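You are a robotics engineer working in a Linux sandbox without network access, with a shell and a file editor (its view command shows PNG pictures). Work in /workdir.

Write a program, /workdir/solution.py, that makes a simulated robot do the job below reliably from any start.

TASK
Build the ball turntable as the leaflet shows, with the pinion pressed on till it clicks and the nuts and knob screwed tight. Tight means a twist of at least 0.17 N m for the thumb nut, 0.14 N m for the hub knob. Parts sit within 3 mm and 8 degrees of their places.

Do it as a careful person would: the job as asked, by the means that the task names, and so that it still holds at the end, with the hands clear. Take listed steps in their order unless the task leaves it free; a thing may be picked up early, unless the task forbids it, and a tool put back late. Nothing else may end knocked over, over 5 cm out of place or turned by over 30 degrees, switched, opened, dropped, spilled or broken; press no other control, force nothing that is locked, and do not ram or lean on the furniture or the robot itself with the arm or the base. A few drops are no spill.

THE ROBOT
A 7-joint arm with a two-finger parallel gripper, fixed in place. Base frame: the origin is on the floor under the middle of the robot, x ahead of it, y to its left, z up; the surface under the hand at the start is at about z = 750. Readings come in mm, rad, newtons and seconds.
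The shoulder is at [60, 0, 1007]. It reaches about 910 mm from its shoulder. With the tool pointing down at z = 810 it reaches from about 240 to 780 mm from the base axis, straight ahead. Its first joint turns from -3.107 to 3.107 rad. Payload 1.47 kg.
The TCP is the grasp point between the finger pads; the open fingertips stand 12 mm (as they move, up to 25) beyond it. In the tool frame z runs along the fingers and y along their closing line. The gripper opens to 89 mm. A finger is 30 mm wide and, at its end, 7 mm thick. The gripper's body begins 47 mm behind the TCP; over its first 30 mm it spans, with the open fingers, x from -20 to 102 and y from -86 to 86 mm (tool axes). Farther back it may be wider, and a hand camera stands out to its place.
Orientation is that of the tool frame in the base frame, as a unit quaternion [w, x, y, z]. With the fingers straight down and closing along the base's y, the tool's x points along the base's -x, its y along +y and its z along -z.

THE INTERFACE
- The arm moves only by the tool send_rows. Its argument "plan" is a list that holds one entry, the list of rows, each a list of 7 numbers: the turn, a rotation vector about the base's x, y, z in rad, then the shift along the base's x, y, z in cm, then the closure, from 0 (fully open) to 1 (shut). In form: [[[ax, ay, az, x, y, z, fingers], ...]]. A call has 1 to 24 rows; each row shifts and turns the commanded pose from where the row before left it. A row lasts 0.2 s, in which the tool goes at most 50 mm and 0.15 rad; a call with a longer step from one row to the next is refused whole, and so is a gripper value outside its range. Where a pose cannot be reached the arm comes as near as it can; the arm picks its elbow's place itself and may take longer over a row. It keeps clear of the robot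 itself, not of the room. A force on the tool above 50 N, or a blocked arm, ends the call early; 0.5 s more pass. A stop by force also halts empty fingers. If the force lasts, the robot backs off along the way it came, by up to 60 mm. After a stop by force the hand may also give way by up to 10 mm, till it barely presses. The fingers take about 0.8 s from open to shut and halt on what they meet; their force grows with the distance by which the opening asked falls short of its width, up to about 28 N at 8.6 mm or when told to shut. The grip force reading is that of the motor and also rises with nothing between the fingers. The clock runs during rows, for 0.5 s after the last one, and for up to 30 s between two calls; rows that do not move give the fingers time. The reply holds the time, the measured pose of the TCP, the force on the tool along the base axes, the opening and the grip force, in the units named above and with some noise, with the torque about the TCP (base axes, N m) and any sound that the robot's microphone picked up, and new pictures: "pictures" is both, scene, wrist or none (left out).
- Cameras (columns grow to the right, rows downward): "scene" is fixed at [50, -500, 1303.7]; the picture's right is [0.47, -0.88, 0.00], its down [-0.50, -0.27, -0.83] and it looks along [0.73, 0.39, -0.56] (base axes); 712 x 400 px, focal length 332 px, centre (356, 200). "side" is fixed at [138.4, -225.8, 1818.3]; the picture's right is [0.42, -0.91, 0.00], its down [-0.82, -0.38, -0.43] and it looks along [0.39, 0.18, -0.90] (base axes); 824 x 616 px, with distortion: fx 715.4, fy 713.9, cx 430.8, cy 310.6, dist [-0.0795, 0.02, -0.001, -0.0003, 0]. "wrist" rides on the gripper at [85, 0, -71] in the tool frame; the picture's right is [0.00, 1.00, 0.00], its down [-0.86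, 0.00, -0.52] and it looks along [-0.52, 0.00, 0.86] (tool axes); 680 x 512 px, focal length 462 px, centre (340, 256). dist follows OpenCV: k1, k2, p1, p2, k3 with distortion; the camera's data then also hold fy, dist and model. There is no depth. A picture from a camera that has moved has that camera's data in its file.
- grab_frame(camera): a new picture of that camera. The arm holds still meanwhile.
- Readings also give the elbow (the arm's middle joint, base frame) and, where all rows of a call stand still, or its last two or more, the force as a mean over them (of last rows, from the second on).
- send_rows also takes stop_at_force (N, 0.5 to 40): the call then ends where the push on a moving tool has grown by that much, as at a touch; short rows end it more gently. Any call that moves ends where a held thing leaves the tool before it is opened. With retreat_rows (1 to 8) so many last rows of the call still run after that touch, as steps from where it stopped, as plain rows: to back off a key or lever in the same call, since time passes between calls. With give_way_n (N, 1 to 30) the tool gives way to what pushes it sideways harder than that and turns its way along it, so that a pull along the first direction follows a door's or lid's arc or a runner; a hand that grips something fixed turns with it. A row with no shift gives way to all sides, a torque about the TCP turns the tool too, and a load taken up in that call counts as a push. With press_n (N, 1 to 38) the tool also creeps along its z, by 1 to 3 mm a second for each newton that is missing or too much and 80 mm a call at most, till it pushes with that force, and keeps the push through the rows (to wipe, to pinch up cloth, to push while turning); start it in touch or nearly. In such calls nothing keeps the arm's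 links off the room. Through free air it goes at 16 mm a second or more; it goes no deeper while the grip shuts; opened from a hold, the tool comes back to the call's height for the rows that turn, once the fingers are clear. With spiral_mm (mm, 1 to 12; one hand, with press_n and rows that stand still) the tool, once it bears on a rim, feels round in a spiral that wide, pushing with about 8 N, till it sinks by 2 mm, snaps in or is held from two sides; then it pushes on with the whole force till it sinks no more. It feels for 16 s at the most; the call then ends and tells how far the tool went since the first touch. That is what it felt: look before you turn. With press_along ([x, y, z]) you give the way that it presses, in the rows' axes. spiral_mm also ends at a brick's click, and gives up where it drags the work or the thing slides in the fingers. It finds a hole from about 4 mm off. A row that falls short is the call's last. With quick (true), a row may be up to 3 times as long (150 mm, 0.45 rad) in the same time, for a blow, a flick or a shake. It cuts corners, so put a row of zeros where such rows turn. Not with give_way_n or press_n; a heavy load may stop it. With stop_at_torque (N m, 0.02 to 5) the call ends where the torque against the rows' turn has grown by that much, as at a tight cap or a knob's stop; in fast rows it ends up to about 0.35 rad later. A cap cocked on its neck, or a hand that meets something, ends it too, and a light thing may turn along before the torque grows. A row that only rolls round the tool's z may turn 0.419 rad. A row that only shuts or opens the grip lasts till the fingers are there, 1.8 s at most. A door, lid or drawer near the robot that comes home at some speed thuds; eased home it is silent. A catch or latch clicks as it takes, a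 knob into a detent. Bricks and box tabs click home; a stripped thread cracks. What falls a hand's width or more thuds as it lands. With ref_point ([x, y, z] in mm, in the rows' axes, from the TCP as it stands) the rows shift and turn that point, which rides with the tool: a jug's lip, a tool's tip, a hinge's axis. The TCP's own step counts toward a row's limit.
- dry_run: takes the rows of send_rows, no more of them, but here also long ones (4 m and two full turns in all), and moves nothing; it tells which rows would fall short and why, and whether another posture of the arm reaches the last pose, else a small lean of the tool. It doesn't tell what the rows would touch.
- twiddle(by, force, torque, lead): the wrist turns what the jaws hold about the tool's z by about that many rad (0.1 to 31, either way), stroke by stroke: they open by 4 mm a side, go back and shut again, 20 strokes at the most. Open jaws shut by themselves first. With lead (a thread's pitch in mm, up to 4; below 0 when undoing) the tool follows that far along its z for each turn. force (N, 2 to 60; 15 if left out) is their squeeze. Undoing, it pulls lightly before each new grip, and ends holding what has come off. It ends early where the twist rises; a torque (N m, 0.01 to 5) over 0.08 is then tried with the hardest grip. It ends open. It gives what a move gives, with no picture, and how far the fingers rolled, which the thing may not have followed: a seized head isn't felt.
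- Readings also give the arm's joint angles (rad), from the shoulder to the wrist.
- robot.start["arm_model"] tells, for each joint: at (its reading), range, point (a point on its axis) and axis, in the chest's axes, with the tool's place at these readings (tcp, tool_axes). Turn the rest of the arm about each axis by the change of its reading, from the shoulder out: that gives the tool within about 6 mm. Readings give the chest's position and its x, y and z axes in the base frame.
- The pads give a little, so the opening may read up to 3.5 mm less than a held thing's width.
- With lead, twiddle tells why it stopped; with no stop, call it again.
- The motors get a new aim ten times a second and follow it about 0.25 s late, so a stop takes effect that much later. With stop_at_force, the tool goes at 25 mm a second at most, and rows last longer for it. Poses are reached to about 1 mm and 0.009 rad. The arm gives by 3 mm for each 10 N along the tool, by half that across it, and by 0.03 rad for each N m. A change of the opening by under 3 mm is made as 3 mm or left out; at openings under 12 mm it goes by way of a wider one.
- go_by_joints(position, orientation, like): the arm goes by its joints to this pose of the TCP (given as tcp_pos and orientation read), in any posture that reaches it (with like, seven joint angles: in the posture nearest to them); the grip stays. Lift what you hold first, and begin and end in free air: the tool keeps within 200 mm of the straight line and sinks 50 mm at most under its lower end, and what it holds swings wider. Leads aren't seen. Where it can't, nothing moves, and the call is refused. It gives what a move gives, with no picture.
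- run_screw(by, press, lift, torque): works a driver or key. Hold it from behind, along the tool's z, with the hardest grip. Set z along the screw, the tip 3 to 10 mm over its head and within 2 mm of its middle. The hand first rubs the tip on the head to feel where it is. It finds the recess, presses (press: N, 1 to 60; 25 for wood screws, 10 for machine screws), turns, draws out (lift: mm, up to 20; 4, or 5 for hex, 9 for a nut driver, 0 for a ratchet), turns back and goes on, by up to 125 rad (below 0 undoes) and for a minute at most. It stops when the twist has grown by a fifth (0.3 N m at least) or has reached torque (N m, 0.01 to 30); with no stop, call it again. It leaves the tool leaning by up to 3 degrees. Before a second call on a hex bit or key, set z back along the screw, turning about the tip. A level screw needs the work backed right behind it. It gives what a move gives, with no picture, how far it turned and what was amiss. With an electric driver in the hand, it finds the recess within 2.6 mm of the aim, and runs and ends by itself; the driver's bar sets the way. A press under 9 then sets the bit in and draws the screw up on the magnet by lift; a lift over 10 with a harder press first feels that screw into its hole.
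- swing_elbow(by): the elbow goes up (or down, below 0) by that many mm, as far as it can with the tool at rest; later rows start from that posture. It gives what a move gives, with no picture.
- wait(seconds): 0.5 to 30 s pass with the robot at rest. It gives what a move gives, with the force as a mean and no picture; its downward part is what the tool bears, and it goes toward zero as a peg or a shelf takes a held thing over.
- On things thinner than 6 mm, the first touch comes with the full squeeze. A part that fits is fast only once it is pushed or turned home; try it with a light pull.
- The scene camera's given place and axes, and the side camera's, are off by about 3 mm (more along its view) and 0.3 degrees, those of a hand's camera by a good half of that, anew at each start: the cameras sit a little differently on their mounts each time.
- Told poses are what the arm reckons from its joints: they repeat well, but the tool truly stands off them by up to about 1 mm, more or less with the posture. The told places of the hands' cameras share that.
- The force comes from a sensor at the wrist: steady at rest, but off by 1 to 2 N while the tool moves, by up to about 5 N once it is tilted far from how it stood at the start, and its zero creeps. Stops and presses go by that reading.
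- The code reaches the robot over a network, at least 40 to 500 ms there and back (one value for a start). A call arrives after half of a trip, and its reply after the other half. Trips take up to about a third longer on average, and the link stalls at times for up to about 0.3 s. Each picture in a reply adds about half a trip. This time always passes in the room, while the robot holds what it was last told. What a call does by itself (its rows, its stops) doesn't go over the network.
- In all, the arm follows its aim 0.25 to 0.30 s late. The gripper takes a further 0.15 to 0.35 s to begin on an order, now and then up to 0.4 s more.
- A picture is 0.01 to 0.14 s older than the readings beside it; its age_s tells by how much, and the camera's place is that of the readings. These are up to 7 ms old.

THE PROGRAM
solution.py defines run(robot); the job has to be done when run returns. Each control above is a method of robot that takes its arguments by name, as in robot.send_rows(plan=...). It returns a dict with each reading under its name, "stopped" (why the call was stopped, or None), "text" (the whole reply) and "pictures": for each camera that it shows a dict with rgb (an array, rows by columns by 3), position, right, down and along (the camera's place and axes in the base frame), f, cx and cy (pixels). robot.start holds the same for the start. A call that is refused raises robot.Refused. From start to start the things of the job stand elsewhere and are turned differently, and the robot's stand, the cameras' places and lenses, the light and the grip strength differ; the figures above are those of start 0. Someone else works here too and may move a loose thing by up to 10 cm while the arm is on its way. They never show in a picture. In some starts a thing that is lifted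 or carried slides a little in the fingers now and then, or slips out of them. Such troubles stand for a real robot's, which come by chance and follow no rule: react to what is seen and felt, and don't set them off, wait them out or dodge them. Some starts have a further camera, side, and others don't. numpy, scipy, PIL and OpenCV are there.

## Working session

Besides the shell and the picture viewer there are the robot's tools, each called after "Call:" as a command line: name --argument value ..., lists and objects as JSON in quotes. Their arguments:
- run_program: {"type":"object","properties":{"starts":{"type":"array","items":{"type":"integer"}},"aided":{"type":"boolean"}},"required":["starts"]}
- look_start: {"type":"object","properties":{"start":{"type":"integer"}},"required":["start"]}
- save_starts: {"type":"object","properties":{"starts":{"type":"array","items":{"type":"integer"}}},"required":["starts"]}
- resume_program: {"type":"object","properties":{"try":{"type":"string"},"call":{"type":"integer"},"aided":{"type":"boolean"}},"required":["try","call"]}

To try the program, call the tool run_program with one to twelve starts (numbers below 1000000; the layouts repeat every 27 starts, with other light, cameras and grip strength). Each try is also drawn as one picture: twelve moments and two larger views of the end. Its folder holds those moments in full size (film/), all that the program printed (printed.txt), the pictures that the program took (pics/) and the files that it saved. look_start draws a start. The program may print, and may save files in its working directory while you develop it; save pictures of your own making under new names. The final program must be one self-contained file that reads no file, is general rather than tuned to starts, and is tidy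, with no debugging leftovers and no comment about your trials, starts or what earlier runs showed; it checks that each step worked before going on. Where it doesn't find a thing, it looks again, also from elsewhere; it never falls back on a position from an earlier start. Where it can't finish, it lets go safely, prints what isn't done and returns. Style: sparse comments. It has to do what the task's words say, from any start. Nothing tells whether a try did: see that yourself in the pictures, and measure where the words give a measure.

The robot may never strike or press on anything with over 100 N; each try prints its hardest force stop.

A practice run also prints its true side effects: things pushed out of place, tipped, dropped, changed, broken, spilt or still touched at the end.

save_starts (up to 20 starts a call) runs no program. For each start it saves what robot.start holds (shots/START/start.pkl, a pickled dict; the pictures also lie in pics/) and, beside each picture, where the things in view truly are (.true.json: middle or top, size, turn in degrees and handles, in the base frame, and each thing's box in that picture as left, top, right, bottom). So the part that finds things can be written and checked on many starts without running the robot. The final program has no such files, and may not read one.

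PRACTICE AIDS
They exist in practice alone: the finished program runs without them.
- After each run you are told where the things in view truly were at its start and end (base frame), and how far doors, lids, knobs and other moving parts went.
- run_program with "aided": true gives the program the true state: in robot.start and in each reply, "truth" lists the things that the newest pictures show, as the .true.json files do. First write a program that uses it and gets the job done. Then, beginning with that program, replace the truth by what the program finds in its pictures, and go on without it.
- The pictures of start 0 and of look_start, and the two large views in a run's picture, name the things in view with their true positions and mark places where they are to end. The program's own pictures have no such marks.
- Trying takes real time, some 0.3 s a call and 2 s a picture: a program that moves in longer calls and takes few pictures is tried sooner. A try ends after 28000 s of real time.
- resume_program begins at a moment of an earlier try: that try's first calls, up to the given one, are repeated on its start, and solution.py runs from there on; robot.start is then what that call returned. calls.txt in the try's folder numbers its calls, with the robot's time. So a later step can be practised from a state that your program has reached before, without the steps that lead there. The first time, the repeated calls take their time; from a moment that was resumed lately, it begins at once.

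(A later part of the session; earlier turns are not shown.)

View /workdir/pics/x.png

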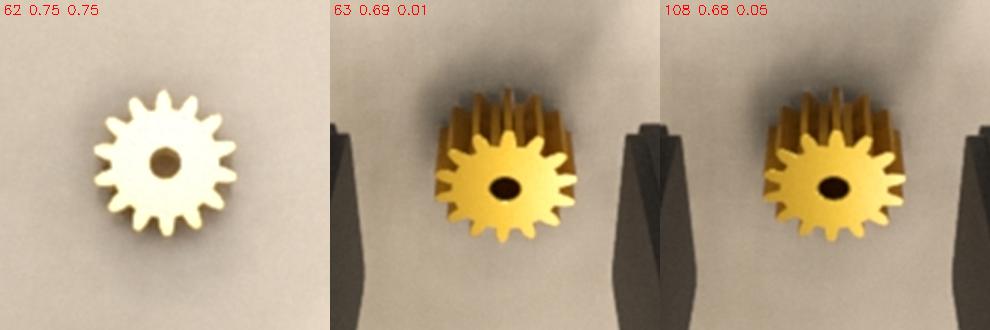

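```bash
cd /workdir && ls src && wc -l src/* && cat src/h_plan.py
```

```text
a_head.py
b_shape.py
c_parts.py
d_view.py
e_fit.py
f_arm.py
g_find.py
h_plan.py
i_hand.py
  104 src/a_head.py
  125 src/b_shape.py
  159 src/c_parts.py
  144 src/d_view.py
   49 src/e_fit.py
  185 src/f_arm.py
  185 src/g_find.py
  286 src/h_plan.py
  439 src/i_hand.py
 1676 total


# ------------------------------------------------------------------- planning

KEEP_OUT = np.vstack([
    [(155 + 0.57 * z, y, z - 18) for z in range(0, 260, 10) for y in range(-270, 280, 10)],
    [(x, -635, z) for x in range(-400, 420, 15) for z in range(-18, 600, 15)],
    Shape().box(np.min(BIN, axis=0), np.max(BIN, axis=0)).surface(7)])
FLIP = turn((PI, 0, 0))


def hand_boxes(gap):
    """The half of the hand with y > 0, as boxes in the tool frame."""
    y, tip = gap / 2, fingertip(gap)
    return [((-16, y, tip - 20), (16, y + 7, tip)), ((-16, y, tip - 42), (16, y + 14, tip - 17)),
            ((-19, y + 4, -80), (19, y + 34, tip - 42)), ((-22, 0, -80), (102, 50, -47)),
            ((-50, 0, -300), (110, 60, -77))]


def clearance(tool, boxes, cloud):
    P = tool.inv()(cloud)
    P[:, 1] = abs(P[:, 1])
    P = P[(abs(P[:, 0] - 20) < 130) & (P[:, 1] < 130)]
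    gaps = [norm(np.maximum(np.maximum(low - P, P - high), 0)).min(initial=30)
            for low, high in boxes]
    return min(gaps)


@functools.lru_cache
def hand_corners(gap):
    """The points of the hand that come nearest to the table; the body's have a margin."""
    tips = [(x, side * (gap / 2 + y), fingertip(gap) - back) for side in (-1, 1) for y in (0, 7, 14)
            for x, back in ((-15, 3), (-12, 0), (0, 0), (12, 0), (15, 3))]
    return np.array(tips + [(x, side * high[1], high[2] + 4) for low, high in hand_boxes(gap)[2:]
                            for x in (low[0] - 4, high[0] + 4) for side in (-1, 1)])


def spins(count):
    return [spun(a) for a in np.arange(count) * 2 * PI / count]


def right_way_up(kind, pose):
    """The poses that look the same as this one and are fit to start from."""
    flipped = pose @ Pose(2 * kind.middle, FLIP)
    return [p for p in (pose, flipped) if p.tilt < 2.2] if kind.flips else [pose]


def grasps(kind, tilt, goal):
    """Tool poses in the part's frame, each with a cost, to take it from one tilt to another."""
    tip = fingertip(kind.width)
    if 0 < goal < PI and abs(tilt - goal) < 0.4:
        for side in (-PI / 2, PI / 2):
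            for lean in (0, -0.4, 0.4):
                R = DOWN @ turn((0, side + lean, 0))
                yield Pose(UP * np.mean(kind.grip) - R @ (0, 0, tip - 0.2 * kind.width), R), 0
            R = DOWN @ turn((0, side, 0)) @ about_z(PI / 2)
            yield Pose(kind.middle - R @ (0, 0, fingertip(kind.height) - 0.2 * kind.width), R), 3
        return
    end = Pose(UP * sum(kind.grip), FLIP) if tilt > 2.4 else Pose()
    leans = (0.5, 0.57, 0.65, 0.8, 0.95, 1.1) if abs(tilt - goal) > 1.1 else (0, 0.2, 0.4, 0.6)
    for lean, shift, offset, height in itertools.product(
            sorted({*leans, *np.negative(leans)}), (0, -6, 6, -9, 9), kind.offsets,
            np.arange(kind.grip[0], kind.grip[1] - 3.4, 2.4)):
        R = DOWN @ turn((0, lean, 0))
        tool = end @ Pose(vec(offset, 0, height) - R @ (shift, 0, tip), R)
        if tool([(-15, 0, tip), (15, 0, tip)])[:, 2].min() >= kind.ledge:
            yield tool, 40 * abs(lean) + 0.4 * abs(shift) + 100 / (kind.grip[1] - height)


def posture_cost(tool):
    """Infinite where the arm can't go; else least with the fingers down and room to spare."""
    lean, spare = np.arccos(np.clip(-tool.R[2, 2], -1, 1)), spare_reach(raised(tool, 30))
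    if lean > 1.25 or spare < 0 or norm(tool((0, 0, -247))[:2]) < 265:
        return np.inf
    roll, bend, wrist = wrist_joints(tool)
    bent = np.sin(bend) * np.cos(roll)
    if bent < 0.1 or abs(wrist) > 2.8:
        return np.inf
    inward = -tool.R[:2, 2] @ unit((tool.p - SHOULDER)[:2])
    return (10 * (lean + max(inward, 0)) + 30 * max(0.35 - bent, 0) + 0.2 * max(15 - spare, 0)
            + max(abs(wrist) - 1.8, 0))


def room_cost(room):
    return np.inf if room < 1.5 else 30 / room - 1


def angle_between(a, b):
    return np.arccos(np.clip((np.sum(a.R * b.R) - 1) / 2, -1, 1))


class Trouble(Exception):
    """A step went wrong and has to be tried afresh."""


class Seat:
    """Where a part belongs on another; it enters from so high and may drop the last bit."""

    def __init__(self, kind, on=None, at=(0, 0), z=0, entry=0, turns=24, drops=(0,), pitch=0,
                 tilt=0):
        self.kind, self.on, self.at, self.entry = kind, on, vec(*at, z), entry
        self.turns, self.drops, self.pitch, self.tilt = turns, drops, pitch, tilt
        self.thing, self.tried = None, False

    def target(self):
        under = self.on.thing.pose if self.on else Pose()
        return Pose(under.p) @ spun(under.yaw) @ Pose(self.at)

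    def ways(self, hold):
        """The poses, in the target's frame, in which a part so held may come to rest."""
        if not self.tilt:
            return spins(self.turns)
        roll = spun(-np.arctan2(hold.R[2, 1], hold.R[2, 0]))
        return [spin @ self.kind.resting(self.tilt) @ roll for spin in spins(self.turns)]

    def twist(self, pose):
        return wrap(pose.yaw - self.target().yaw, 2 * PI / self.turns) if self.turns < 24 else 0

    def holds(self, thing):
        miss = thing.pose.p - self.target().p
        return (norm(miss[:2]) < 2.5 and abs(miss[2]) < 2.9 and abs(self.twist(thing.pose)) < 0.09
                and thing.pose.tilt < 0.09)


def leaflet():
    """The seats, in the order of the leaflet's steps."""
    base = Seat(BASE)
    motor = Seat(MOTOR, base, CRADLE, 0, 8, turns=1)
    platter = Seat(PLATTER, base, AXLE, 72, 26, turns=3)
    stands = [Seat(STAND, platter, at, 5.7, 4) for at in BOSSES]
    return [base, Seat(BEARING, base, AXLE, 28, 70, drops=(0, 4, 8, 12)), motor,
            Seat(DOUBLE_GEAR, base, (0, 0), 27.3, 24), Seat(PINION, motor, (0, 0), 27, 10.5),
            Seat(BIG_GEAR, base, AXLE, 35, 63),
            *[Seat(TUBE, base, at, 0, 56, drops=(0, 4, 8, 12, 20, 30, 40)) for at in STUDS],
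            Seat(BRIDGE, base, (0, 0), 46, 10, turns=2, drops=(1, 3)),
            *[Seat(NUT, base, at, 51, 6, drops=(5,), pitch=1.0) for at in STUDS], platter,
            Seat(KNOB, platter, (0, 0), 20, 7, drops=(5,), pitch=1.25), *stands,
            *[Seat(BALL, stand, (0, 0), 27.9, 6) for stand in stands]]


class Bench:
    """What is known of the things on the table, and where that leaves room for the hand."""

    def __init__(self):
        self.seats = leaflet()
        self.things, self.shunned = [], []
        self.held = self.hold = None

    @property
    def base(self):
        return self.seats[0].thing

    @property
    def placed(self):
        return [t for t in self.things if t.placed]

    def others(self, thing):
        return [t for t in self.things if t is not thing and t is not self.held]

    def loose(self, kind):
        return [t for t in self.things if t.kind is kind and not t.placed]

    def wanted(self, kind):
        return sum(seat.kind is kind and not seat.thing for seat in self.seats)

    def cloud(self, near, radius=220, without=None):
        parts = [t.pose(t.kind.cloud) for t in self.others(without)]
        cloud = np.vstack(parts + [self.base.pose(KEEP_OUT)])
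        return cloud[norm(cloud[:, :2] - near[:2]) < radius]

    def floor(self, points, margin=0.0):
        xy = self.base.pose.inv()(points)[..., :2]
        on = [np.all((xy + margin > low) & (xy - margin < high), axis=-1)
              for low, high in ((PLATE_BOX[0][:2], PLATE_BOX[-1][:2]), MAT_CORNERS)]
        return np.select(on, [PLATE, MAT], TABLE)

    def grounded(self, tool, gap):
        points = tool(hand_corners(gap))
        return (points[:, 2] - self.floor(points, 3)).min() < 1.2

    def route(self, start, goal, gaps):
        """Up, across and down, no higher than the things on the way call for."""
        boxes = [box for gap in gaps for box in hand_boxes(gap)]
        if self.held:
            P = self.hold(self.held.kind.cloud)
            boxes.append(((P[:, 0].min(), 0, P[:, 2].min()),
                          (P[:, 0].max(), abs(P[:, 1]).max(), P[:, 2].max())))
        cloud = self.cloud((start.p + goal.p) / 2, norm(goal.p - start.p) / 2 + 220)[::2]
        lowest = max(start.p[2], goal.p[2])
        for z in np.arange(lowest, max(lowest + 1, 1100), 15):
            ends = [within_reach(raised(pose, z - pose.p[2])) for pose in (start, goal)]
            if all(clearance(pose, boxes, cloud) > 14 for pose in between(*ends, 20)):
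                break
        return [*ends, goal]

    def overlook(self, point, near, pitch=0.5, distance=170):
        """A tool pose, turned much like near, with the camera on the point; at 0.5 from above."""
        cloud, best = self.cloud(point)[::2], (np.inf, None)
        for spin, lean, extra in itertools.product(spins(12), (0.5, 0.25, 0), (0, 50, 100)):
            R = spin.R @ DOWN @ turn((0, lean, 0))
            tool = Pose(point - R @ LENS((0, -0.1 * distance, distance + extra)), R)
            cost = (posture_cost(tool) + 40 * abs(lean - pitch) + 0.06 * extra
                    + 2 * angle_between(tool, near))
            if cost < best[0] and clearance(tool, hand_boxes(OPEN), cloud) > 15:
                best = (cost, tool)
        if not best[1]:
            raise Trouble("it is out of reach")
        return best[1]

    def placing(self, seat, hold, cloud, slack=0.0):
        """The cheapest way to bring a part so held to its seat: cost, its pose there, drop."""
        span, target, best = seat.kind.span(hold), seat.target(), (np.inf, None, 0)
        boxes = hand_boxes(span) + hand_boxes(span + 7)[:3]
        liked = -2 if seat.on else azimuth(target.p) - PI / 2
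        for drop, way in itertools.product(seat.drops, seat.ways(hold)):
            tool = raised(target @ way, drop) @ hold.inv()
            cost = posture_cost(tool) + drop + 0.7 * abs(wrap(yaw_and_lean(tool)[0] - liked))
            if (cost < best[0] and spare_reach(raised(tool, seat.entry + 10 - drop)) > 0
                    and not self.grounded(tool, span)):
                cost += room_cost(clearance(tool, boxes, cloud) + slack)
                best = min(best, (cost, way, drop), key=lambda option: option[0])
        return best

    def grasp_options(self, thing, seat, near):
        kind = thing.kind
        shunned = [tool for tool in self.shunned if norm(tool.p - thing.middle) < 70]
        for pose in right_way_up(kind, thing.pose):
            sides = spins(kind.sides or 24)
            if 0.7 < pose.tilt < 2.4:
                level = np.arctan2(pose.R[2, 1], pose.R[2, 0])
                sides = [spun(level + side + roll)
                         for side in (0, PI) for roll in (0, -0.25, 0.25, -0.5, 0.5)]
            for index, (grasp, cost) in enumerate(grasps(kind, pose.tilt, seat.tilt)):
                if seat.pitch and grasp.R[2, 2] > -0.999:
                    continue
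                for side in sides:
                    tool = pose @ side @ grasp
                    extra = posture_cost(tool) + 1.5 * angle_between(tool, near) + sum(
                        15 * max(0, 1 - angle_between(tool, other)) for other in shunned)
                    yield cost + extra, index, pose, tool

    def plan_grasp(self, thing, seat, near):
        """How to take the thing to bring it to the seat: its pose, the tool's, the opening."""
        kind, best, placings = thing.kind, (np.inf,), {}
        cloud, around = (self.cloud(p, without=thing) for p in (thing.pose.p, seat.target().p))
        for cost, index, pose, tool in sorted(self.grasp_options(thing, seat, near),
                                              key=lambda option: option[0]):
            if cost >= best[0]:
                break
            hold = tool.inv() @ pose
            span = kind.span(hold)
            if self.grounded(tool, span) or self.grounded(tool, span + 18):
                continue
            room, opening = min(
                (room_cost(clearance(tool, hand_boxes(gap) + hand_boxes(span)[:2], cloud)) + extra,
                 gap) for gap, extra in ((span + 18, 0), (span + 9, 3)))
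            if cost + room < best[0]:
                key = index if seat.turns == 24 else id(tool)
                if key not in placings:
                    placings[key] = self.placing(seat, hold, around)[0]
                if cost + room + placings[key] < best[0]:
                    best = (cost + room + placings[key], pose, tool, opening)
        return best[1:]

    def spare_seat(self, thing, tilt=0):
        """A free place on the bare table to set a part down, far enough out to lean the hand."""
        def merit(spot):
            room = norm((self.cloud(spot, without=thing) - spot)[:, :2]).min(initial=200)
            return (min(room, thing.kind.radius + 90) - 0.02 * norm(spot - thing.pose.p)
                    + 0.2 * min(norm(spot[:2]), 500))

        spot = max((self.base.pose((x, y, 0)) for x in (-175, -205) for y in range(-350, 380, 30)),
                   key=merit)
        return Seat(thing.kind, None, spot[:2], TABLE, 8, drops=(0, 2, 4, 6, 8), tilt=tilt)

    def plan(self, thing, seat, near):
        """The thing's next stop and the grasp for it; a tipped one is righted stop by stop."""
        kind = thing.kind
        tilt = min(pose.tilt for pose in right_way_up(kind, thing.pose))
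        stops = [seat] if tilt < (0.15 if seat.pitch else 1.1) or kind is TUBE else []
        rests = kind.tilts[:2] if tilt < 2.4 else (kind.tilts[1], PI)
        for stop in stops + [self.spare_seat(thing, rest) for rest in rests]:
            grasp = self.plan_grasp(thing, stop, near)
            if grasp:
                return stop, *grasp
        raise Trouble("there is no way to take it")
```

```bash
cd /workdir && cat src/i_hand.py
```

```text
# -------------------------------------------------------------------- the job

class Fitter(Bench):
    def __init__(self, robot):
        super().__init__()
        self.arm = Arm(robot)
        self.lens = LENS
        self.doubts = []
        self.surveys = self.searches = 0

    # Looking

    def look(self, *goals):
        return View(self.arm.move(*goals, rest=2, picture=True), self.lens)

    def go(self, goal, gap=None):
        """Goes there over whatever is in the way and takes a picture."""
        arm, step = self.arm, 22 if self.held else 48
        for again in (False, True):
            if again or arm.awry and not self.held:
                arm.straighten()
            up, *rest = self.route(arm.aim, goal, [arm.gap] + [gap] * (gap is not None))
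            rows = arm.rows_to(up, step)
            if gap is not None:
                arm.open_to(gap)
            rows += [row for pose in rest for row in arm.rows_to(pose, step)]
            reply = arm.send(rows + arm.still(2), picture=True)
            self.check_grip()
            if reply["stopped"]:
                break
            if norm(arm.pose.p - goal.p) < 4 and angle_between(arm.pose, goal) < 0.05:
                return View(reply, self.lens)
        raise Trouble("the arm didn't get there")

    def views_of(self, point):
        """A picture from over the point and then, if asked for, a slanting one from elsewhere."""
        yield self.go(self.overlook(point, self.arm.aim), OPEN)
        yield self.go(self.overlook(point, spun(2) @ self.arm.aim, 0), OPEN)

    def survey(self):
        """Pictures of the whole table, each time from other places."""
        arm, (dx, dy) = self.arm, ((0, 0), (-60, 50), (40, -50))[self.surveys % 3]
        poses = [camera_at(vec(520 + dx, 0.65 * y + 60 + dy, 1180), (550, y, TABLE))
                 for y in (420, 210, 0, -210, -400)]
        self.surveys += 1
        if self.base:
            return [self.go(pose, OPEN) for pose in poses[::1 if arm.aim.p[1] > 0 else -1]]
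        arm.grip(OPEN)
        arm.by_joints(poses[0])
        views = [self.look(pose) for pose in poses]
        self.lens = lens_from_fingers(views)
        for view in views:
            view.calibrate(self.lens)
        return views

    def find_base(self):
        views = self.survey()
        for base in candidates(BASE, views, lambda p: MAT, most=4)[:3]:
            view = self.look(hand(base.pose.p + 200 * UP, -PI / 2),
                             hand(base.pose.p + (0, 20, 140), -PI / 2))
            pose, _ = scan(BASE.shape, [base.pose], [view], grid(5, 0.7))
            found = fit(BASE.shape, pose, [view], (3, 3, 2, 0.003, 0.003, 0.02))
            if found.support > 0.6:
                base.pose, base.placed = found.pose, True
                self.things, self.seats[0].thing = [base], base
                return self.list_parts(views)
        raise Trouble("it is nowhere to be seen")

    def trust(self, thing):
        """Halves with each failure to take such a thing from there."""
        return 0.5 ** sum(kind is thing.kind and norm(middle - thing.middle) < 12
                          for kind, middle in self.doubts)

    def list_parts(self, views, on_base=False):
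        """Takes the likeliest things in the views for the parts that are still to go on."""
        ignored = [self.base.pose(hull)
                   for hull in [LEAFLET, BIN, WALL] + [PLATE_BOX] * (not on_base)]
        found = [t for t in self.things if not t.placed]
        for thing in found:
            thing.merit = min(thing.merit, 0.35)
        for kind in {seat.kind: 0 for seat in self.seats if not seat.thing}:
            for thing in candidates(kind, views, self.floor, self.placed, ignored,
                                    tipped=self.surveys > 1):
                if thing.merit > 0.13:
                    thing.merit *= self.trust(thing)
                    found.append(thing)
        self.things = self.placed
        for thing in sorted(found, key=lambda t: -t.merit):
            if (len(self.loose(thing.kind)) < self.wanted(thing.kind)
                    and not any(overlap(thing, other) for other in self.things[1:])):
                self.things.append(thing)

    def close_survey(self):
        views = []
        for k, (y, x) in enumerate(itertools.product((-330, -170, -10, 150, 310), (-170, 80))):
            point = self.base.pose((x, y, 0))
            try:
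                views.append(self.go(self.overlook(point, hand(point, 2.0 * k), 0.5, 290), OPEN))
            except Trouble:
                continue
        return views

    def choose(self, kind):
        """The likeliest loose part of this kind; if one is missing, it is looked for first."""
        if len(self.loose(kind)) < self.wanted(kind):
            self.searches += 1
            self.list_parts(self.survey())
            if self.searches % 3 == 0 or not self.loose(kind):
                self.list_parts(self.close_survey(), on_base=True)
        if not self.loose(kind):
            raise Trouble("it is nowhere to be seen")
        return max(self.loose(kind), key=lambda thing: thing.merit)

    def hiding(self, thing, view):
        held = [(self.held.kind.shape, view.tool @ self.hold)] if self.held else []
        return hiders(self.others(thing), thing.kind, thing.pose) + held

    def measure(self, thing, views):
        """Brings a loose thing's pose up to date; tells whether the last view still shows it.

        A thing that can tip over is tried in each of the ways that it may rest.
        """
        kind, others = thing.kind, self.hiding(thing, views[-1])
        best = locate(kind, tooth_turns(kind, thing.pose), views, others)
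        bar = best.merit + (0.02 if len(views) > 1 else 0.08)
        floor, lowest = self.floor(thing.middle), thing.pose(kind.cloud)[:, 2].min()
        ground = lowest if lowest > floor + 15 else floor
        for rest in map(kind.resting, kind.tilts if len(kind.tilts) > 1 else ()):
            spot = views[0].on_plane(views[0].project(thing.middle), ground + rest(kind.middle)[2])
            rest.p += spot - rest(kind.middle)
            other = locate(kind, turnings(kind, rest, 1.2, kind.middle), views, others)
            if other.merit > bar:
                best, bar = other, other.merit
        if min(best.merit, scan(kind.shape, [best.pose], views[-1:], others=others)[1]) < 0.2:
            return False
        thing.pose = best.pose
        return True

    def follow(self, thing, view):
        """Fits a thing that hardly moves to a new picture, which has its own small errors."""
        found = fit(thing.kind.shape, thing.pose, [view], (0.8, 0.8, 0.4, 0.002, 0.002,
                    0.002 if thing is self.base else 0.02), self.hiding(thing, view))
        if found.count > 40 and found.support > 0.4:
            thing.pose = found.pose
        return found

    def measure_hold(self, view):
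        """Where the part is in the hand; it may have slid, or rolled if it is round."""
        kind, tool = self.held.kind, view.tool
        if kind is BALL:  # it gives in the grip, which spoils its outline
            return None
        rolls = np.arange(-8, 9) * 0.02 if kind.repeats and not kind.sides else [0]
        poses = [tool @ self.hold @ spun(roll) for roll in rolls]
        down = unit(-UP + tool.R[:, 1] * tool.R[2, 1])
        (rolled, same), (slid, merit) = (
            scan(kind.shape, poses, [view], np.arange(*span, 0.4)[:, None] * down)
            for span in ((-1.2, 1.3), (-6, 14)))
        prior = tool.inv() @ (slid if merit > same + 0.06 else Pose(poses[0].p, rolled.R))
        found = fit(kind.shape, prior, [view], (1, 0.3, 0.6, 0.005, 0.02, 0.05), in_hand=True)
        if found.support > 0.35:
            self.hold = found.pose
        return found

    def at_seat(self, seat, views):
        """The part as the views show it at its seat, or hung up above it."""
        kind, target = seat.kind, seat.target()
        others = hiders(self.placed, kind, target)
        shifts = np.vstack([grid(1.6, 0.8) + z * UP for z in np.arange(-1, seat.entry + 6)])
        pose, _ = scan(kind.shape, turnings(kind, target, 0.8, UP), views, shifts, others)
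        thing = refine(kind, pose, views, others)
        if kind is MOTOR:
            thing.pose = facing(thing.pose, views)
        return thing

    def find_at(self, seat, *views):
        """Looks from two places whether a part is at the seat, and notes it."""
        middle = seat.target()(seat.kind.middle)
        for view in self.views_of(middle):
            views += (view,)
            if len(views) > 1:
                thing = self.at_seat(seat, views[-2:])
                if thing.merit > 0.25 and (seat.pitch or seat.holds(thing)):
                    break
        self.things = [t for t in self.things if t.placed or norm((t.middle - middle)[:2]) > 8]
        if thing.merit > 0.25:
            self.things.append(thing)
            return thing
        self.note_stray(seat.kind, views[-2:])

    def note_stray(self, kind, views):
        """Looks for a part that has come to lie on the work; that one is to be taken first."""
        def touching(thing, margin):
            points = thing.pose(kind.cloud)
            return max(t.kind.shape.contains(t.pose.inv()(points), margin).mean()
                       for t in self.placed)

        found = [thing for z in np.arange(PLATE, max(t.middle[2] for t in self.placed) + 25, 20)
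                 for thing in candidates(kind, views, lambda p: z, self.placed, most=3, tipped=True)
                 if thing.merit > 0.4 and self.trust(thing) > 0.2
                 and touching(thing, 4) > 0 and touching(thing, 0.5) < 0.4]
        if found:
            stray = Thing(kind, max(found, key=lambda thing: thing.merit).pose, 1.0)
            self.things = [t for t in self.things if t.placed or not overlap(t, stray)] + [stray]

    # Handling

    def check_grip(self):
        arm = self.arm
        if self.held and "left the tool" in arm.stopped:
            arm.send(arm.still(4))
        if self.held and arm.gap < self.held.kind.shut + 1.5:
            self.things.remove(self.held)
            self.held = None
            raise Trouble("it slipped out of the fingers")

    def sight(self, thing):
        for view in self.views_of(thing.middle):
            if self.measure(thing, [view]):
                return view
        raise Trouble("it isn't where it was seen")

    def approach(self, thing, seat):
        """Measures the thing and brings the hand before it; gives its next stop and the grasp."""
        arm, views = self.arm, [self.sight(thing)]
        while len(views) < 6:
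            stop, thing.pose, tool, opening = self.plan(thing, seat, arm.aim)
            depth = fingertip(opening) - tool.inv()(thing.pose(thing.kind.cloud))[:, 2].min()
            ready = backed(tool, depth + 12)
            if norm(ready.p - arm.aim.p) < 12 and angle_between(ready, arm.aim) < 0.2:
                arm.open_to(opening)
                arm.move(ready)
                return stop, tool
            views.append(self.go(ready, opening))
            if not self.measure(thing, views):
                break
        raise Trouble("it isn't where it was seen")

    def take(self, thing, tool):
        arm, kind, ready, opening = self.arm, thing.kind, self.arm.aim, self.arm.gap
        self.shunned.append(tool)
        arm.move(backed(tool, 10), tool, step=10, stop_at_force=6)
        why = "the hand met something"
        if not arm.stopped:
            arm.grip(kind.shut)
            why = "the fingers missed it"
            planned, reached = tool.inv() @ thing.pose, arm.pose.inv() @ thing.pose
            span = kind.span(planned)
            if (kind.shut + 1.5 if kind.shut else span - 4) < arm.gap < span + 4:
                self.hold = Pose((reached.p[0], planned.p[1], reached.p[2]), planned.R)
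                arm.move(raised(arm.aim, 10), step=5, stop_at_force=15)
                why = "it is stuck"
                if "force" not in arm.stopped:
                    self.held = thing
                    view = self.look(raised(arm.aim, 15))
                    self.check_grip()
                    return self.measure_hold(view)
            arm.grip(opening)
        arm.move(ready, step=10)
        raise Trouble(why)

    def pick(self, thing, seat):
        """Takes the thing; gives the seat, or the stop on the way there, that it is held for."""
        try:
            stop, tool = self.approach(thing, seat)
            self.take(thing, tool)
            return stop
        except Trouble:
            if thing in self.things:
                self.things.remove(thing)
                self.doubts.append((thing.kind, thing.middle))
            raise

    def line_up(self, seat):
        """Brings the part just over its seat; gives its height there and the drop."""
        _, way, drop = self.placing(seat, self.hold, self.cloud(seat.target().p), 1.3)
        if not way:
            raise Trouble("there is no room for the hand")
        view = self.go(raised(seat.target() @ way, seat.entry + 10) @ self.hold.inv())
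        self.measure_hold(view)
        if seat.on:
            self.follow(seat.on.thing, view)
        tool = seat.target() @ way @ self.hold.inv()
        self.arm.settle(raised(tool, seat.entry + 2.5), 0.35 if seat.on else 2)
        self.check_grip()
        return self.arm.pose.p[2] - tool.p[2], drop

    def height_over(self, seat):
        view = self.look()
        self.check_grip()
        self.measure_hold(view)
        return (view.tool(self.hold.p) - seat.target().p)[2]

    def let_go(self):
        thing, self.held = self.held, None
        thing.pose = self.arm.pose @ self.hold
        self.arm.grip(thing.kind.span(self.hold) + 9)

    def back_off(self):
        self.arm.move(backed(self.arm.aim, 12), step=4)
        return self.look(within_reach(backed(self.arm.aim, 28)))

    def slide_on(self, seat):
        arm = self.arm
        for _ in range(3):
            height, drop = self.line_up(seat)
            for _ in range(2):
                touched = arm.lower(height - drop + 1, 3, 5)
                height = self.height_over(seat)
                if touched and height > drop + 1.5:
                    arm.press(8, 6, spiral_mm=3)
                    height = self.height_over(seat)
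                if height < drop + 1.5:
                    break
            if height < max(drop + 2.5, seat.entry - 15):
                twist = seat.twist(arm.pose @ self.hold)
                if seat.kind is PLATTER and abs(twist) > 0.03:
                    arm.move(arm.aim.turned(about_z(-twist), self.hold.p))
                return self.let_go()
            arm.move(raised(arm.aim, seat.entry + 6 - height), step=5)
        raise Trouble("it doesn't go on")

    def lay_on(self, seat):
        height, drop = self.line_up(seat)
        self.arm.lower(height - drop + 1, 1.5, 3)
        self.check_grip()
        self.let_go()

    def start_thread(self, seat):
        height, _ = self.line_up(seat)
        if not self.arm.lower(height + 8, 1, 4) or self.height_over(seat) > seat.entry + 2.5:
            raise Trouble("it doesn't meet its thread")
        self.held.pose, self.held = self.arm.pose @ self.hold, None
        self.arm.twiddle(by=6, lead=seat.pitch, force=20, torque=TIGHT)

    def free_yaw(self, thing, point, gap):
        """The hand straight down at the point, turned so that it has the most room."""
        cloud = self.cloud(point, without=thing)
        return min((hand(point, yaw) for yaw in np.arange(12) * PI / 6), key=lambda tool: (
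            posture_cost(tool) + room_cost(clearance(tool, hand_boxes(gap), cloud))
            + 3 * max(abs(wrist_joints(tool)[2]) - 1, 0) + angle_between(tool, self.arm.aim)))

    def tighten(self, thing, seat):
        """Turns the part down, with the pads over its whole rim, till the twist is reached."""
        arm, kind = self.arm, thing.kind
        for _ in range(5):
            z = max(thing.pose.p[2], seat.target().p[2]) + kind.grip[0] + fingertip(kind.width)
            tool = self.free_yaw(thing, vec(*thing.pose.p[:2], z), kind.width + 12)
            self.go(raised(tool, kind.height + 8), kind.width + 12)
            arm.move(tool, step=5, stop_at_force=5)
            if arm.pose.p[2] > z + 3:
                break
            if "torque asked for" in arm.twiddle(by=31, lead=seat.pitch, force=20, torque=TIGHT):
                return
            found = self.at_seat(seat, [self.look()])
            if found.merit > 0.25:
                thing.pose = found.pose
        self.back_off()
        raise Trouble("it doesn't get tight")

    def press_home(self, thing):
        """Pushes on the part's top with shut fingers till it clicks."""
        arm, top = self.arm, thing.pose.p + UP * (thing.kind.height + fingertip(0))
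        tool = self.free_yaw(thing, top - 2 * UP, 0)
        for force in (22, 30, 38):
            if "snap" in arm.heard:
                return
            self.go(raised(tool, 18), 0)
            arm.settle(raised(tool, 8), 0.8)
            if arm.lower(11, 1, 4):
                arm.press(force, 12)
            arm.move(raised(tool, 18), step=5)
        if "snap" not in arm.heard:
            raise Trouble("it doesn't click home")

    def bring(self, thing, seat):
        for _ in range(4):
            stop = self.pick(thing, seat)
            if stop is seat:
                seat.tried, self.arm.heard = True, ""
                place = self.lay_on if seat.kind is BALL else self.slide_on
                return self.start_thread(seat) if seat.pitch else place(seat)
            self.lay_on(stop)
            self.back_off()
        raise Trouble("it can't be taken the right way up")

    def fit_part(self, seat):
        thing = self.find_at(seat) if seat.tried else None
        if not thing or not (seat.pitch or seat.holds(thing)):
            self.bring(thing or self.choose(seat.kind), seat)
            thing = self.find_at(seat, self.back_off())
        if thing and seat.pitch:
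            self.tighten(thing, seat)
            thing = self.find_at(seat, self.back_off())
        if not thing or not seat.holds(thing):
            raise Trouble("it doesn't sit right")
        if seat.kind is PINION:
            self.press_home(thing)
        thing.placed, seat.thing = True, thing

    def complete(self, seat):
        """Fills the seat; on a second call, checks that it still is filled."""
        if seat.thing:
            seat.thing.placed, seat.thing = False, None
        self.searches, self.shunned = 0, []
        for _ in range(12):
            try:
                return self.find_base() if seat.kind is BASE else self.fit_part(seat)
            except (Trouble, self.arm.robot.Refused) as trouble:
                why = f"{seat.kind.name}: {trouble}"
                print(why)
                self.free_hand()
        raise Trouble(why)

    def free_hand(self):
        self.arm.aim = self.arm.pose
        try:
            if self.held:
                self.lay_on(self.spare_seat(self.held))
                self.back_off()
        except Trouble:
            if self.held:
                self.arm.lower(self.arm.pose.p[2] - TABLE, 5, 4)
                self.let_go()
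                self.back_off()


def run(robot):
    fitter = Fitter(robot)
    try:
        for seat in fitter.seats + [s for s in fitter.seats if s.kind is BALL]:
            fitter.complete(seat)
        print("The turntable is built.")
    except (Trouble, robot.Refused) as why:
        fitter.free_hand()
        left = ", ".join(seat.kind.name for seat in fitter.seats if not seat.thing)
        print(f"Stopped at {why}. Not done: {left}.")
    fitter.arm.move(within_reach(raised(fitter.arm.aim, max(1030 - fitter.arm.aim.p[2], 0))))
```

```bash
cd /workdir && cat src/a_head.py src/b_shape.py src/c_parts.py
```

```text
"""Builds the ball turntable of the leaflet with one arm and its wrist camera.

Parts are found by colour and shape, then measured by fitting 3-D edge models
to the pictures. Lengths are in mm, angles in rad, forces in N.
"""
import collections
import functools
import itertools

import cv2
import numpy as np
from scipy.spatial.transform import Rotation

PI = np.pi
UP = np.array([0.0, 0.0, 1.0])
DOWN = np.diag([-1.0, 1.0, -1.0])
LENS_AXES = Rotation.from_rotvec([0, -0.5431, 0]).as_matrix() @ np.array(
    [[0.0, -1, 0], [1, 0, 0], [0, 0, 1]])


def vec(*values):
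    return np.array(values, float)


def norm(v):
    return np.linalg.norm(v, axis=-1)


def unit(v):
    return v / np.maximum(norm(v), 1e-9)[..., None]


def turn(rotvec):
    return Rotation.from_rotvec(rotvec).as_matrix()


def rotvec(R):
    return Rotation.from_matrix(R).as_rotvec()


def about_z(angle):
    return turn([0, 0, angle])


def leaning(axis):
    """The shortest turn that takes the vertical to this axis."""
    normal = np.cross(UP, unit(axis))
    return turn(unit(normal) * np.arctan2(norm(normal), unit(axis)[2]))


def wrap(angle, period=2 * PI):
    return (angle + period / 2) % period - period / 2


class Pose:
    def __init__(self, p=(0, 0, 0), R=None):
        self.p = np.array(p, float)
        self.R = np.eye(3) if R is None else np.array(R, float)

    def __call__(self, points):
        return np.asarray(points, float) @ self.R.T + self.p

    def __matmul__(self, other):
        return Pose(self(other.p), self.R @ other.R)

    def inv(self):
        return Pose(-self.p @ self.R, self.R.T)

    def nudged(self, d):
        """Shifted by d[:3] and turned by d[3:] about its own origin."""
        return Pose(self.p + d[:3], turn(d[3:]) @ self.R)

    def turned(self, R, about):
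        """Turned by R, in the outer axes, about a point given in its own."""
        return Pose(self(about) - R @ self.R @ about, R @ self.R)

    @property
    def yaw(self):
        return np.arctan2(self.R[1, 0] - self.R[0, 1], self.R[0, 0] + self.R[1, 1])

    @property
    def tilt(self):
        return np.arccos(np.clip(self.R[2, 2], -1, 1))


def spun(yaw):
    return Pose(R=about_z(yaw))


def raised(pose, by):
    return Pose(pose.p + by * UP, pose.R)


def backed(pose, by):
    return Pose(pose((0, 0, -by)), pose.R)


def grid(radius, step):
    ticks = np.arange(-(radius // step), radius // step + 1) * step
    cells = np.stack(np.meshgrid(ticks, ticks, 0), -1).reshape(-1, 3)
    return cells[norm(cells) <= radius + 1e-6]


LENS = Pose((85, 0, -71), LENS_AXES)


# ---------------------------------------------------------------- edge models

class Shape:
    """Edges that a part shows, and the solids that hide what lies behind it.

    The side of a shiny one shows streaks as well as its outline.
    """

    def __init__(self, shiny=False):
        self.points = np.zeros((0, 3))
        self.tangents = np.zeros((0, 3))
        self.cones = []
        self.boxes = []
        self.outlines = []
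        self.ball = None
        self.under = None
        self.shiny = shiny
        self.toothless = None

    def edges(self, points, tangents):
        self.points = np.vstack([self.points, points])
        self.tangents = np.vstack([self.tangents, unit(tangents)])
        return self

    def ring(self, r, z, at=(0, 0)):
        a = np.linspace(0, 2 * PI, int(np.clip(5 * r, 20, 120)), endpoint=False)
        c, s = np.cos(a), np.sin(a)
        return self.edges(np.c_[at[0] + r * c, at[1] + r * s, z + 0 * a], np.c_[-s, c, 0 * a])

    def line(self, a, b, step=2.0):
        a, b = vec(*a), vec(*b)
        n = max(1, int(norm(b - a) / step))
        t = (np.arange(n)[:, None] + 0.5) / n
        return self.edges(a + t * (b - a), np.tile(b - a, (n, 1)))

    def path(self, corners, z, step=2.0, closed=True):
        corners = list(corners)
        for a, b in zip(corners, corners[1:] + corners[:1] * closed):
            self.line((*a, z), (*b, z), step)
        return self

    def cone(self, r0, z0, z1, r1=None, at=(0, 0), outline=True):
        cone = (at[0], at[1], z0, z1, r0, r0 if r1 is None else r1)
        self.cones.append(cone)
        if outline:
            self.outlines.append(cone)
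        return self

    def box(self, low, high):
        self.boxes.append((vec(*low), vec(*high)))
        return self

    def gear(self, teeth, tip, root, z0, z1):
        pitch = 2 * PI / teeth
        for k in range(teeth):
            corners = [(r * np.cos((k + a) * pitch), r * np.sin((k + a) * pitch)) for r, a in
                       ((root, -0.3), (tip, -0.13), (tip, 0.13), (root, 0.3), (root, 0.7))]
            self.path(corners, z1, closed=False)
        self.toothless = (self.toothless or Shape()).ring((tip + root) / 2, z1)
        return self.cone(tip - 0.5, z0, z1, outline=False)

    def below(self, under):
        """Adds edges that count only when the part is seen from its side or from below."""
        self.under = under
        return self

    def seen_from(self, eye):
        """Edge points and tangents, with the outlines of the round solids."""
        shown = [self, self.under] if self.under and unit(eye)[2] < 0.4 else [self]
        points, tangents = [s.points for s in shown], [s.tangents for s in shown]
        if self.ball:
            to_eye = eye - self.ball * UP
            lift = self.ball ** 2 / norm(to_eye)
            rim = Shape().ring(np.sqrt(self.ball ** 2 - lift ** 2), lift)
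            R = leaning(to_eye)
            return rim.points @ R.T + self.ball * UP, rim.tangents @ R.T
        for x, y, z0, z1, r0, r1 in sum((s.outlines for s in shown), []):
            d = eye[:2] - (x, y)
            reach = (r0 + (r1 - r0) * (eye[2] - z0) / (z1 - z0)) / max(norm(d), 1e-6)
            if abs(reach) > 0.9:
                continue
            n = max(2, int((z1 - z0) / 1.5))
            t = (np.arange(n)[:, None] + 0.5) / n
            sides = vec(-1, -0.18, 0.18, 1) if self.shiny and unit(eye)[2] < 0.5 else vec(-1, 1)
            for a in np.arctan2(d[1], d[0]) + np.arccos(reach) * sides:
                low = vec(x + r0 * np.cos(a), y + r0 * np.sin(a), z0)
                high = vec(x + r1 * np.cos(a), y + r1 * np.sin(a), z1)
                points.append(low + t * (high - low))
                tangents.append(np.tile(unit(high - low), (n, 1)))
        return np.vstack(points), np.vstack(tangents)

    def contains(self, P, margin):
        inside = np.zeros(P.shape[:-1], bool)
        z = P[..., 2]
        for x, y, z0, z1, r0, r1 in self.cones:
            r = r0 + (r1 - r0) * np.clip((z - z0) / (z1 - z0), 0, 1) + margin
            inside |= ((z > z0 - margin) & (z < z1 + margin)
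                       & ((P[..., 0] - x) ** 2 + (P[..., 1] - y) ** 2 < r * r))
        for low, high in self.boxes:
            inside |= np.all((P > low - margin) & (P < high + margin), axis=-1)
        return inside

    def surface(self, step=3.0):
        """Points spread over the solids' faces."""
        def ticks(a, b):
            return np.linspace(a, b, 2 + int(abs(b - a) / step))

        out = []
        for x, y, z0, z1, r0, r1 in self.cones:
            levels = [(r0 + (r1 - r0) * (z - z0) / (z1 - z0), z) for z in ticks(z0, z1)]
            ends = [(r, z) for rim, z in ((r0, z0), (r1, z1)) for r in ticks(0, rim)[:-1]]
            for r, z in levels + ends:
                a = ticks(0, 2 * PI * r) / max(r, 1e-6)
                out.append(np.c_[x + r * np.cos(a), y + r * np.sin(a), z + 0 * a])
        for low, high in self.boxes:
            P = np.stack(np.meshgrid(*map(ticks, low, high)), -1).reshape(-1, 3)
            out.append(P[np.any(P == high, axis=1) | np.any(P == low, axis=1)])
        return np.vstack(out)

    def hides(self, points, eye, margin):
        steps = np.r_[np.arange(1.0, 12, 1.0), np.arange(12.0, 160, 2.0)]
        rays = points[:, None] + steps[:, None] * unit(eye - points)[:, None]
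        return self.contains(rays, margin).any(axis=1)


# ---------------------------------------------------------------- the kit
# Each part has its origin in the middle of its underside, z up.

TABLE, MAT, PLATE = 750.0, 756.0, 768.0
TIGHT = 0.25  # N m, with a margin over what nuts and knob need
AXLE, STUDS, CRADLE = (0.0, -46.45), ((-42.0, 0.0), (42.0, 0.0)), (0.0, 34.5)
BOSSES = [(46.3 * np.cos(a), 46.3 * np.sin(a)) for a in np.arange(3) * 2 * PI / 3]


def base_shape():
    """The origin is on the plate's top, under the idler pin."""
    shape = Shape().path([(-56.6, -100), (56.6, -100), (56.6, 87.2), (-56.6, 87.2)], 0, 4)
    for half in (24.45, 21.7):
        near, far = CRADLE[1] - half, CRADLE[1] + half
        shape.path([(10.8, far), (half, far), (half, near), (-half, near), (-half, far),
                    (-10.8, far)], 7.4, closed=False)
    for side, at in zip((-1, 1), STUDS):
        shape.box((side * 23.1 - 1.3, 10.1, 0), (side * 23.1 + 1.3, 58.9, 7.4))
        shape.cone(2.8, 0, 55, at=at)
    shape.ring(5.8, 27.3).cone(5.8, 0, 27.3).cone(2.86, 27.3, 51)
    shape.ring(8.8, 28, AXLE).cone(8.8, 0, 28, at=AXLE).cone(3.82, 28, 97, at=AXLE)
    return shape.box((-56.6, -100, -12), (56.6, 87.2, 0))


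def motor_shape():
    a, b = 20.95, 17.4
    shape = Shape().path([(a, -b), (a, b), (b, a), (-b, a), (-a, b), (-a, -b), (-b, -a), (b, -a)],
                         22.9)
    for x in (-15.5, 15.5):
        shape.ring(1.32, 22.9, (x, 15.5)).ring(1.32, 22.9, (x, -15.5))
    for side, z in itertools.product((-a, a), (7.05, 15.75)):
        shape.line((-16, side, z), (16, side, z), 4).line((side, -16, z), (side, 16, z), 4)
    shape.ring(10.95, 24.8).cone(10.95, 22.9, 24.8, outline=False)
    shape.cone(2.5, 24.8, 37, outline=False).box((-8, a, 1), (8, 27.8, 7))
    return shape.box((-a, -b, 0), (a, b, 22.9)).box((-b, -a, 0), (b, a, 22.9))


def connector_shape():
    shape = Shape().path([(-8, 21.5), (-8, 27.8), (8, 27.8), (8, 21.5)], 7, 0.7, closed=False)
    for x in (-8, 8):
        shape.line((x, 27.8, 0.7), (x, 27.8, 7), 0.7)
    return shape.line((-8, 27.8, 0.7), (8, 27.8, 0.7), 0.7).box((-8, 21, 0.7), (8, 27.8, 7))


def pinion_shape():
    shape = Shape(shiny=True).gear(14, 11.85, 8.97, 0, 12).ring(2.55, 12)
    return shape.below(Shape().gear(14, 11.85, 8.97, 0, 0).ring(2.55, 0).cone(11.5, 0, 12))


def tube_shape():
    shape = Shape(shiny=True).ring(5.9, 46).ring(3.23, 46).cone(5.9, 0, 46)
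    return shape.below(Shape().ring(5.9, 0).ring(3.23, 0))


def bridge_shape():
    shape = Shape().box((-52.9, -11.9, 0), (52.9, 11.9, 5)).ring(3.41, 5)
    for side, at in zip((-1, 1), STUDS):
        shape.line((-47, side * 11.92, 5), (47, side * 11.92, 5))
        shape.line((side * 52.9, -6, 5), (side * 52.9, 6, 5)).ring(3.41, 5, at)
    return shape


def knurled_shape(r, collar, top, bore):
    shape = Shape().ring(r, top).ring(r, collar).cone(r, collar, top).ring(bore, 0)
    return shape.cone(7, 0, collar, outline=False).below(Shape().ring(7, 0))


def platter_shape():
    shape = Shape().ring(66, 5.7).cone(66, 0, 5.7, outline=False)
    for at in BOSSES:
        shape.ring(15.57, 8.75, at).cone(15.57, 5.7, 8.75, at=at, outline=False)
    return shape.ring(11.85, 20).ring(4.16, 20).cone(11.85, 5.7, 20)


def ball_shape():
    shape = Shape()
    shape.ball = 20.0
    profile = [(20 * np.sin(a), 20 - 20 * np.cos(a)) for a in np.linspace(0, PI, 7)]
    for (r0, z0), (r1, z1) in zip(profile, profile[1:]):
        shape.cone(r0, z0, z1, r1)
    return shape


# Colours as ranges of hue (degrees, from -60), saturation and value. Brass glares from above.
BLUE = [((198, 0.42, 0.15), (230, 1, 1))]
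ORANGE = [((15, 0.6, 0.2), (36, 1, 1))]
RED = [((-14, 0.5, 0.12), (14, 1, 1))]
SEAL = [((-20, 0.2, 0.2), (18, 1, 1))]
YELLOW = [((38, 0.5, 0.25), (62, 1, 1))]
BRASS = [((28, 0.27, 0.08), (72, 1, 1)), ((25, 0.03, 0.86), (130, 1, 1))]
BLACK = [((-60, 0, 0), (300, 0.25, 0.38))]
GREY = [((-60, 0, 0.2), (300, 0.2, 0.9))]
PALE = [((-60, 0, 0.3), (300, 0.3, 1))]


class Kind:
    """A sort of part.

    The pads bear on it, width apart, between the heights of grip and stay over ledge. Its edges
    repeat so often in a turn; it can be gripped from so many sides (0: any). Tipped over, it
    comes to rest at one of the tilts; if it flips, either end may be up.
    """

    def __init__(self, name, shape, colour, width=0, grip=None, ledge=-5, repeats=0, sides=0,
                 offsets=(0,), tilts=(), flips=False, share=0.8, shut=0):
        self.name, self.shape, self.colour, self.share = name, shape, colour, share
        self.width, self.grip, self.ledge, self.offsets = width, grip, ledge, offsets
        self.shut = shut
        self.repeats, self.sides, self.tilts, self.flips = repeats, sides, (0, *tilts), flips
        self.cloud = shape.surface()
        self.height = self.cloud[:, 2].max()
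        self.radius = norm(self.cloud[:, :2]).max()
        self.middle = UP * self.height / 2

    def span(self, hold):
        """How far apart the pads are with the part so held."""
        return self.height if abs(hold.R[1, 2]) > 0.7 else self.width

    def resting(self, tilt):
        """Its pose on a floor at z = 0."""
        pose = Pose(R=turn((0, tilt, 0)))
        return Pose(-pose(self.middle) * (1, 1, 0) - UP * pose(self.cloud)[:, 2].min(), pose.R)


BASE = Kind("base", base_shape(), GREY, repeats=1, share=0.5)
BEARING = Kind("bearing", Shape().ring(10.9, 7).ring(9.35, 7).ring(5.87, 7).ring(4.14, 7)
               .cone(10.9, 0, 7), SEAL, 21.8, (-0.6, 7), flips=True, share=0.3)
MOTOR = Kind("motor", motor_shape(), PALE, 41.9, (9.5, 22.9), 9, repeats=4, sides=4)
DOUBLE_GEAR = Kind("double gear", Shape().gear(32, 25.4, 22.4, 0, 6).gear(14, 11.9, 9, 6, 18)
                   .ring(3.13, 18), PALE, 20, (7.5, 18), 7.2, repeats=32)
PINION = Kind("pinion", pinion_shape(), BRASS, 20, (1.5, 12), repeats=14, tilts=[PI / 2],
              flips=True)
BIG_GEAR = Kind("big gear", Shape().gear(48, 37.4, 34.5, 0, 8).ring(9.9, 37).ring(4.14, 37)
                .cone(9.9, 8, 37), ORANGE, 19.8, (19, 37), 10, repeats=48)
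TUBE = Kind("spacer tube", tube_shape(), PALE, 11.8, (33, 46), tilts=[PI / 2], flips=True,
            share=0.5)
BRIDGE = Kind("bridge", bridge_shape(), BLUE, 23.8, (-1, 5), repeats=2, sides=2,
              offsets=(-26, 26), flips=True, share=0.6)
NUT = Kind("thumb nut", knurled_shape(12.23, 4.2, 13, 3.13).ring(3.13, 13), BRASS, 24.5, (3, 13),
           tilts=[PI / 2, PI])
PLATTER = Kind("platter", platter_shape(), BLUE, 23.7, (11, 20), 10.5, repeats=3)
KNOB = Kind("knob", knurled_shape(12.9, 6.8, 17.2, 3.4), BLACK, 25.8, (5, 17),
            tilts=[PI / 2, 0.86, PI])
STAND = Kind("ball stand", Shape().ring(14.6, 30).ring(8.92, 30).ring(18.5, 0).ring(16, 0)
             .cone(18.5, 0, 30, 14.6), RED, 33, (14, 30), tilts=[1.7, PI])
BALL = Kind("ball", ball_shape(), YELLOW, 40, (10, 20), shut=30)
CONNECTOR = connector_shape()


class Thing:
    def __init__(self, kind, pose, merit):
        self.kind, self.pose, self.merit = kind, pose, merit
        self.placed = False

    @property
    def middle(self):
        return self.pose(self.kind.middle)
```

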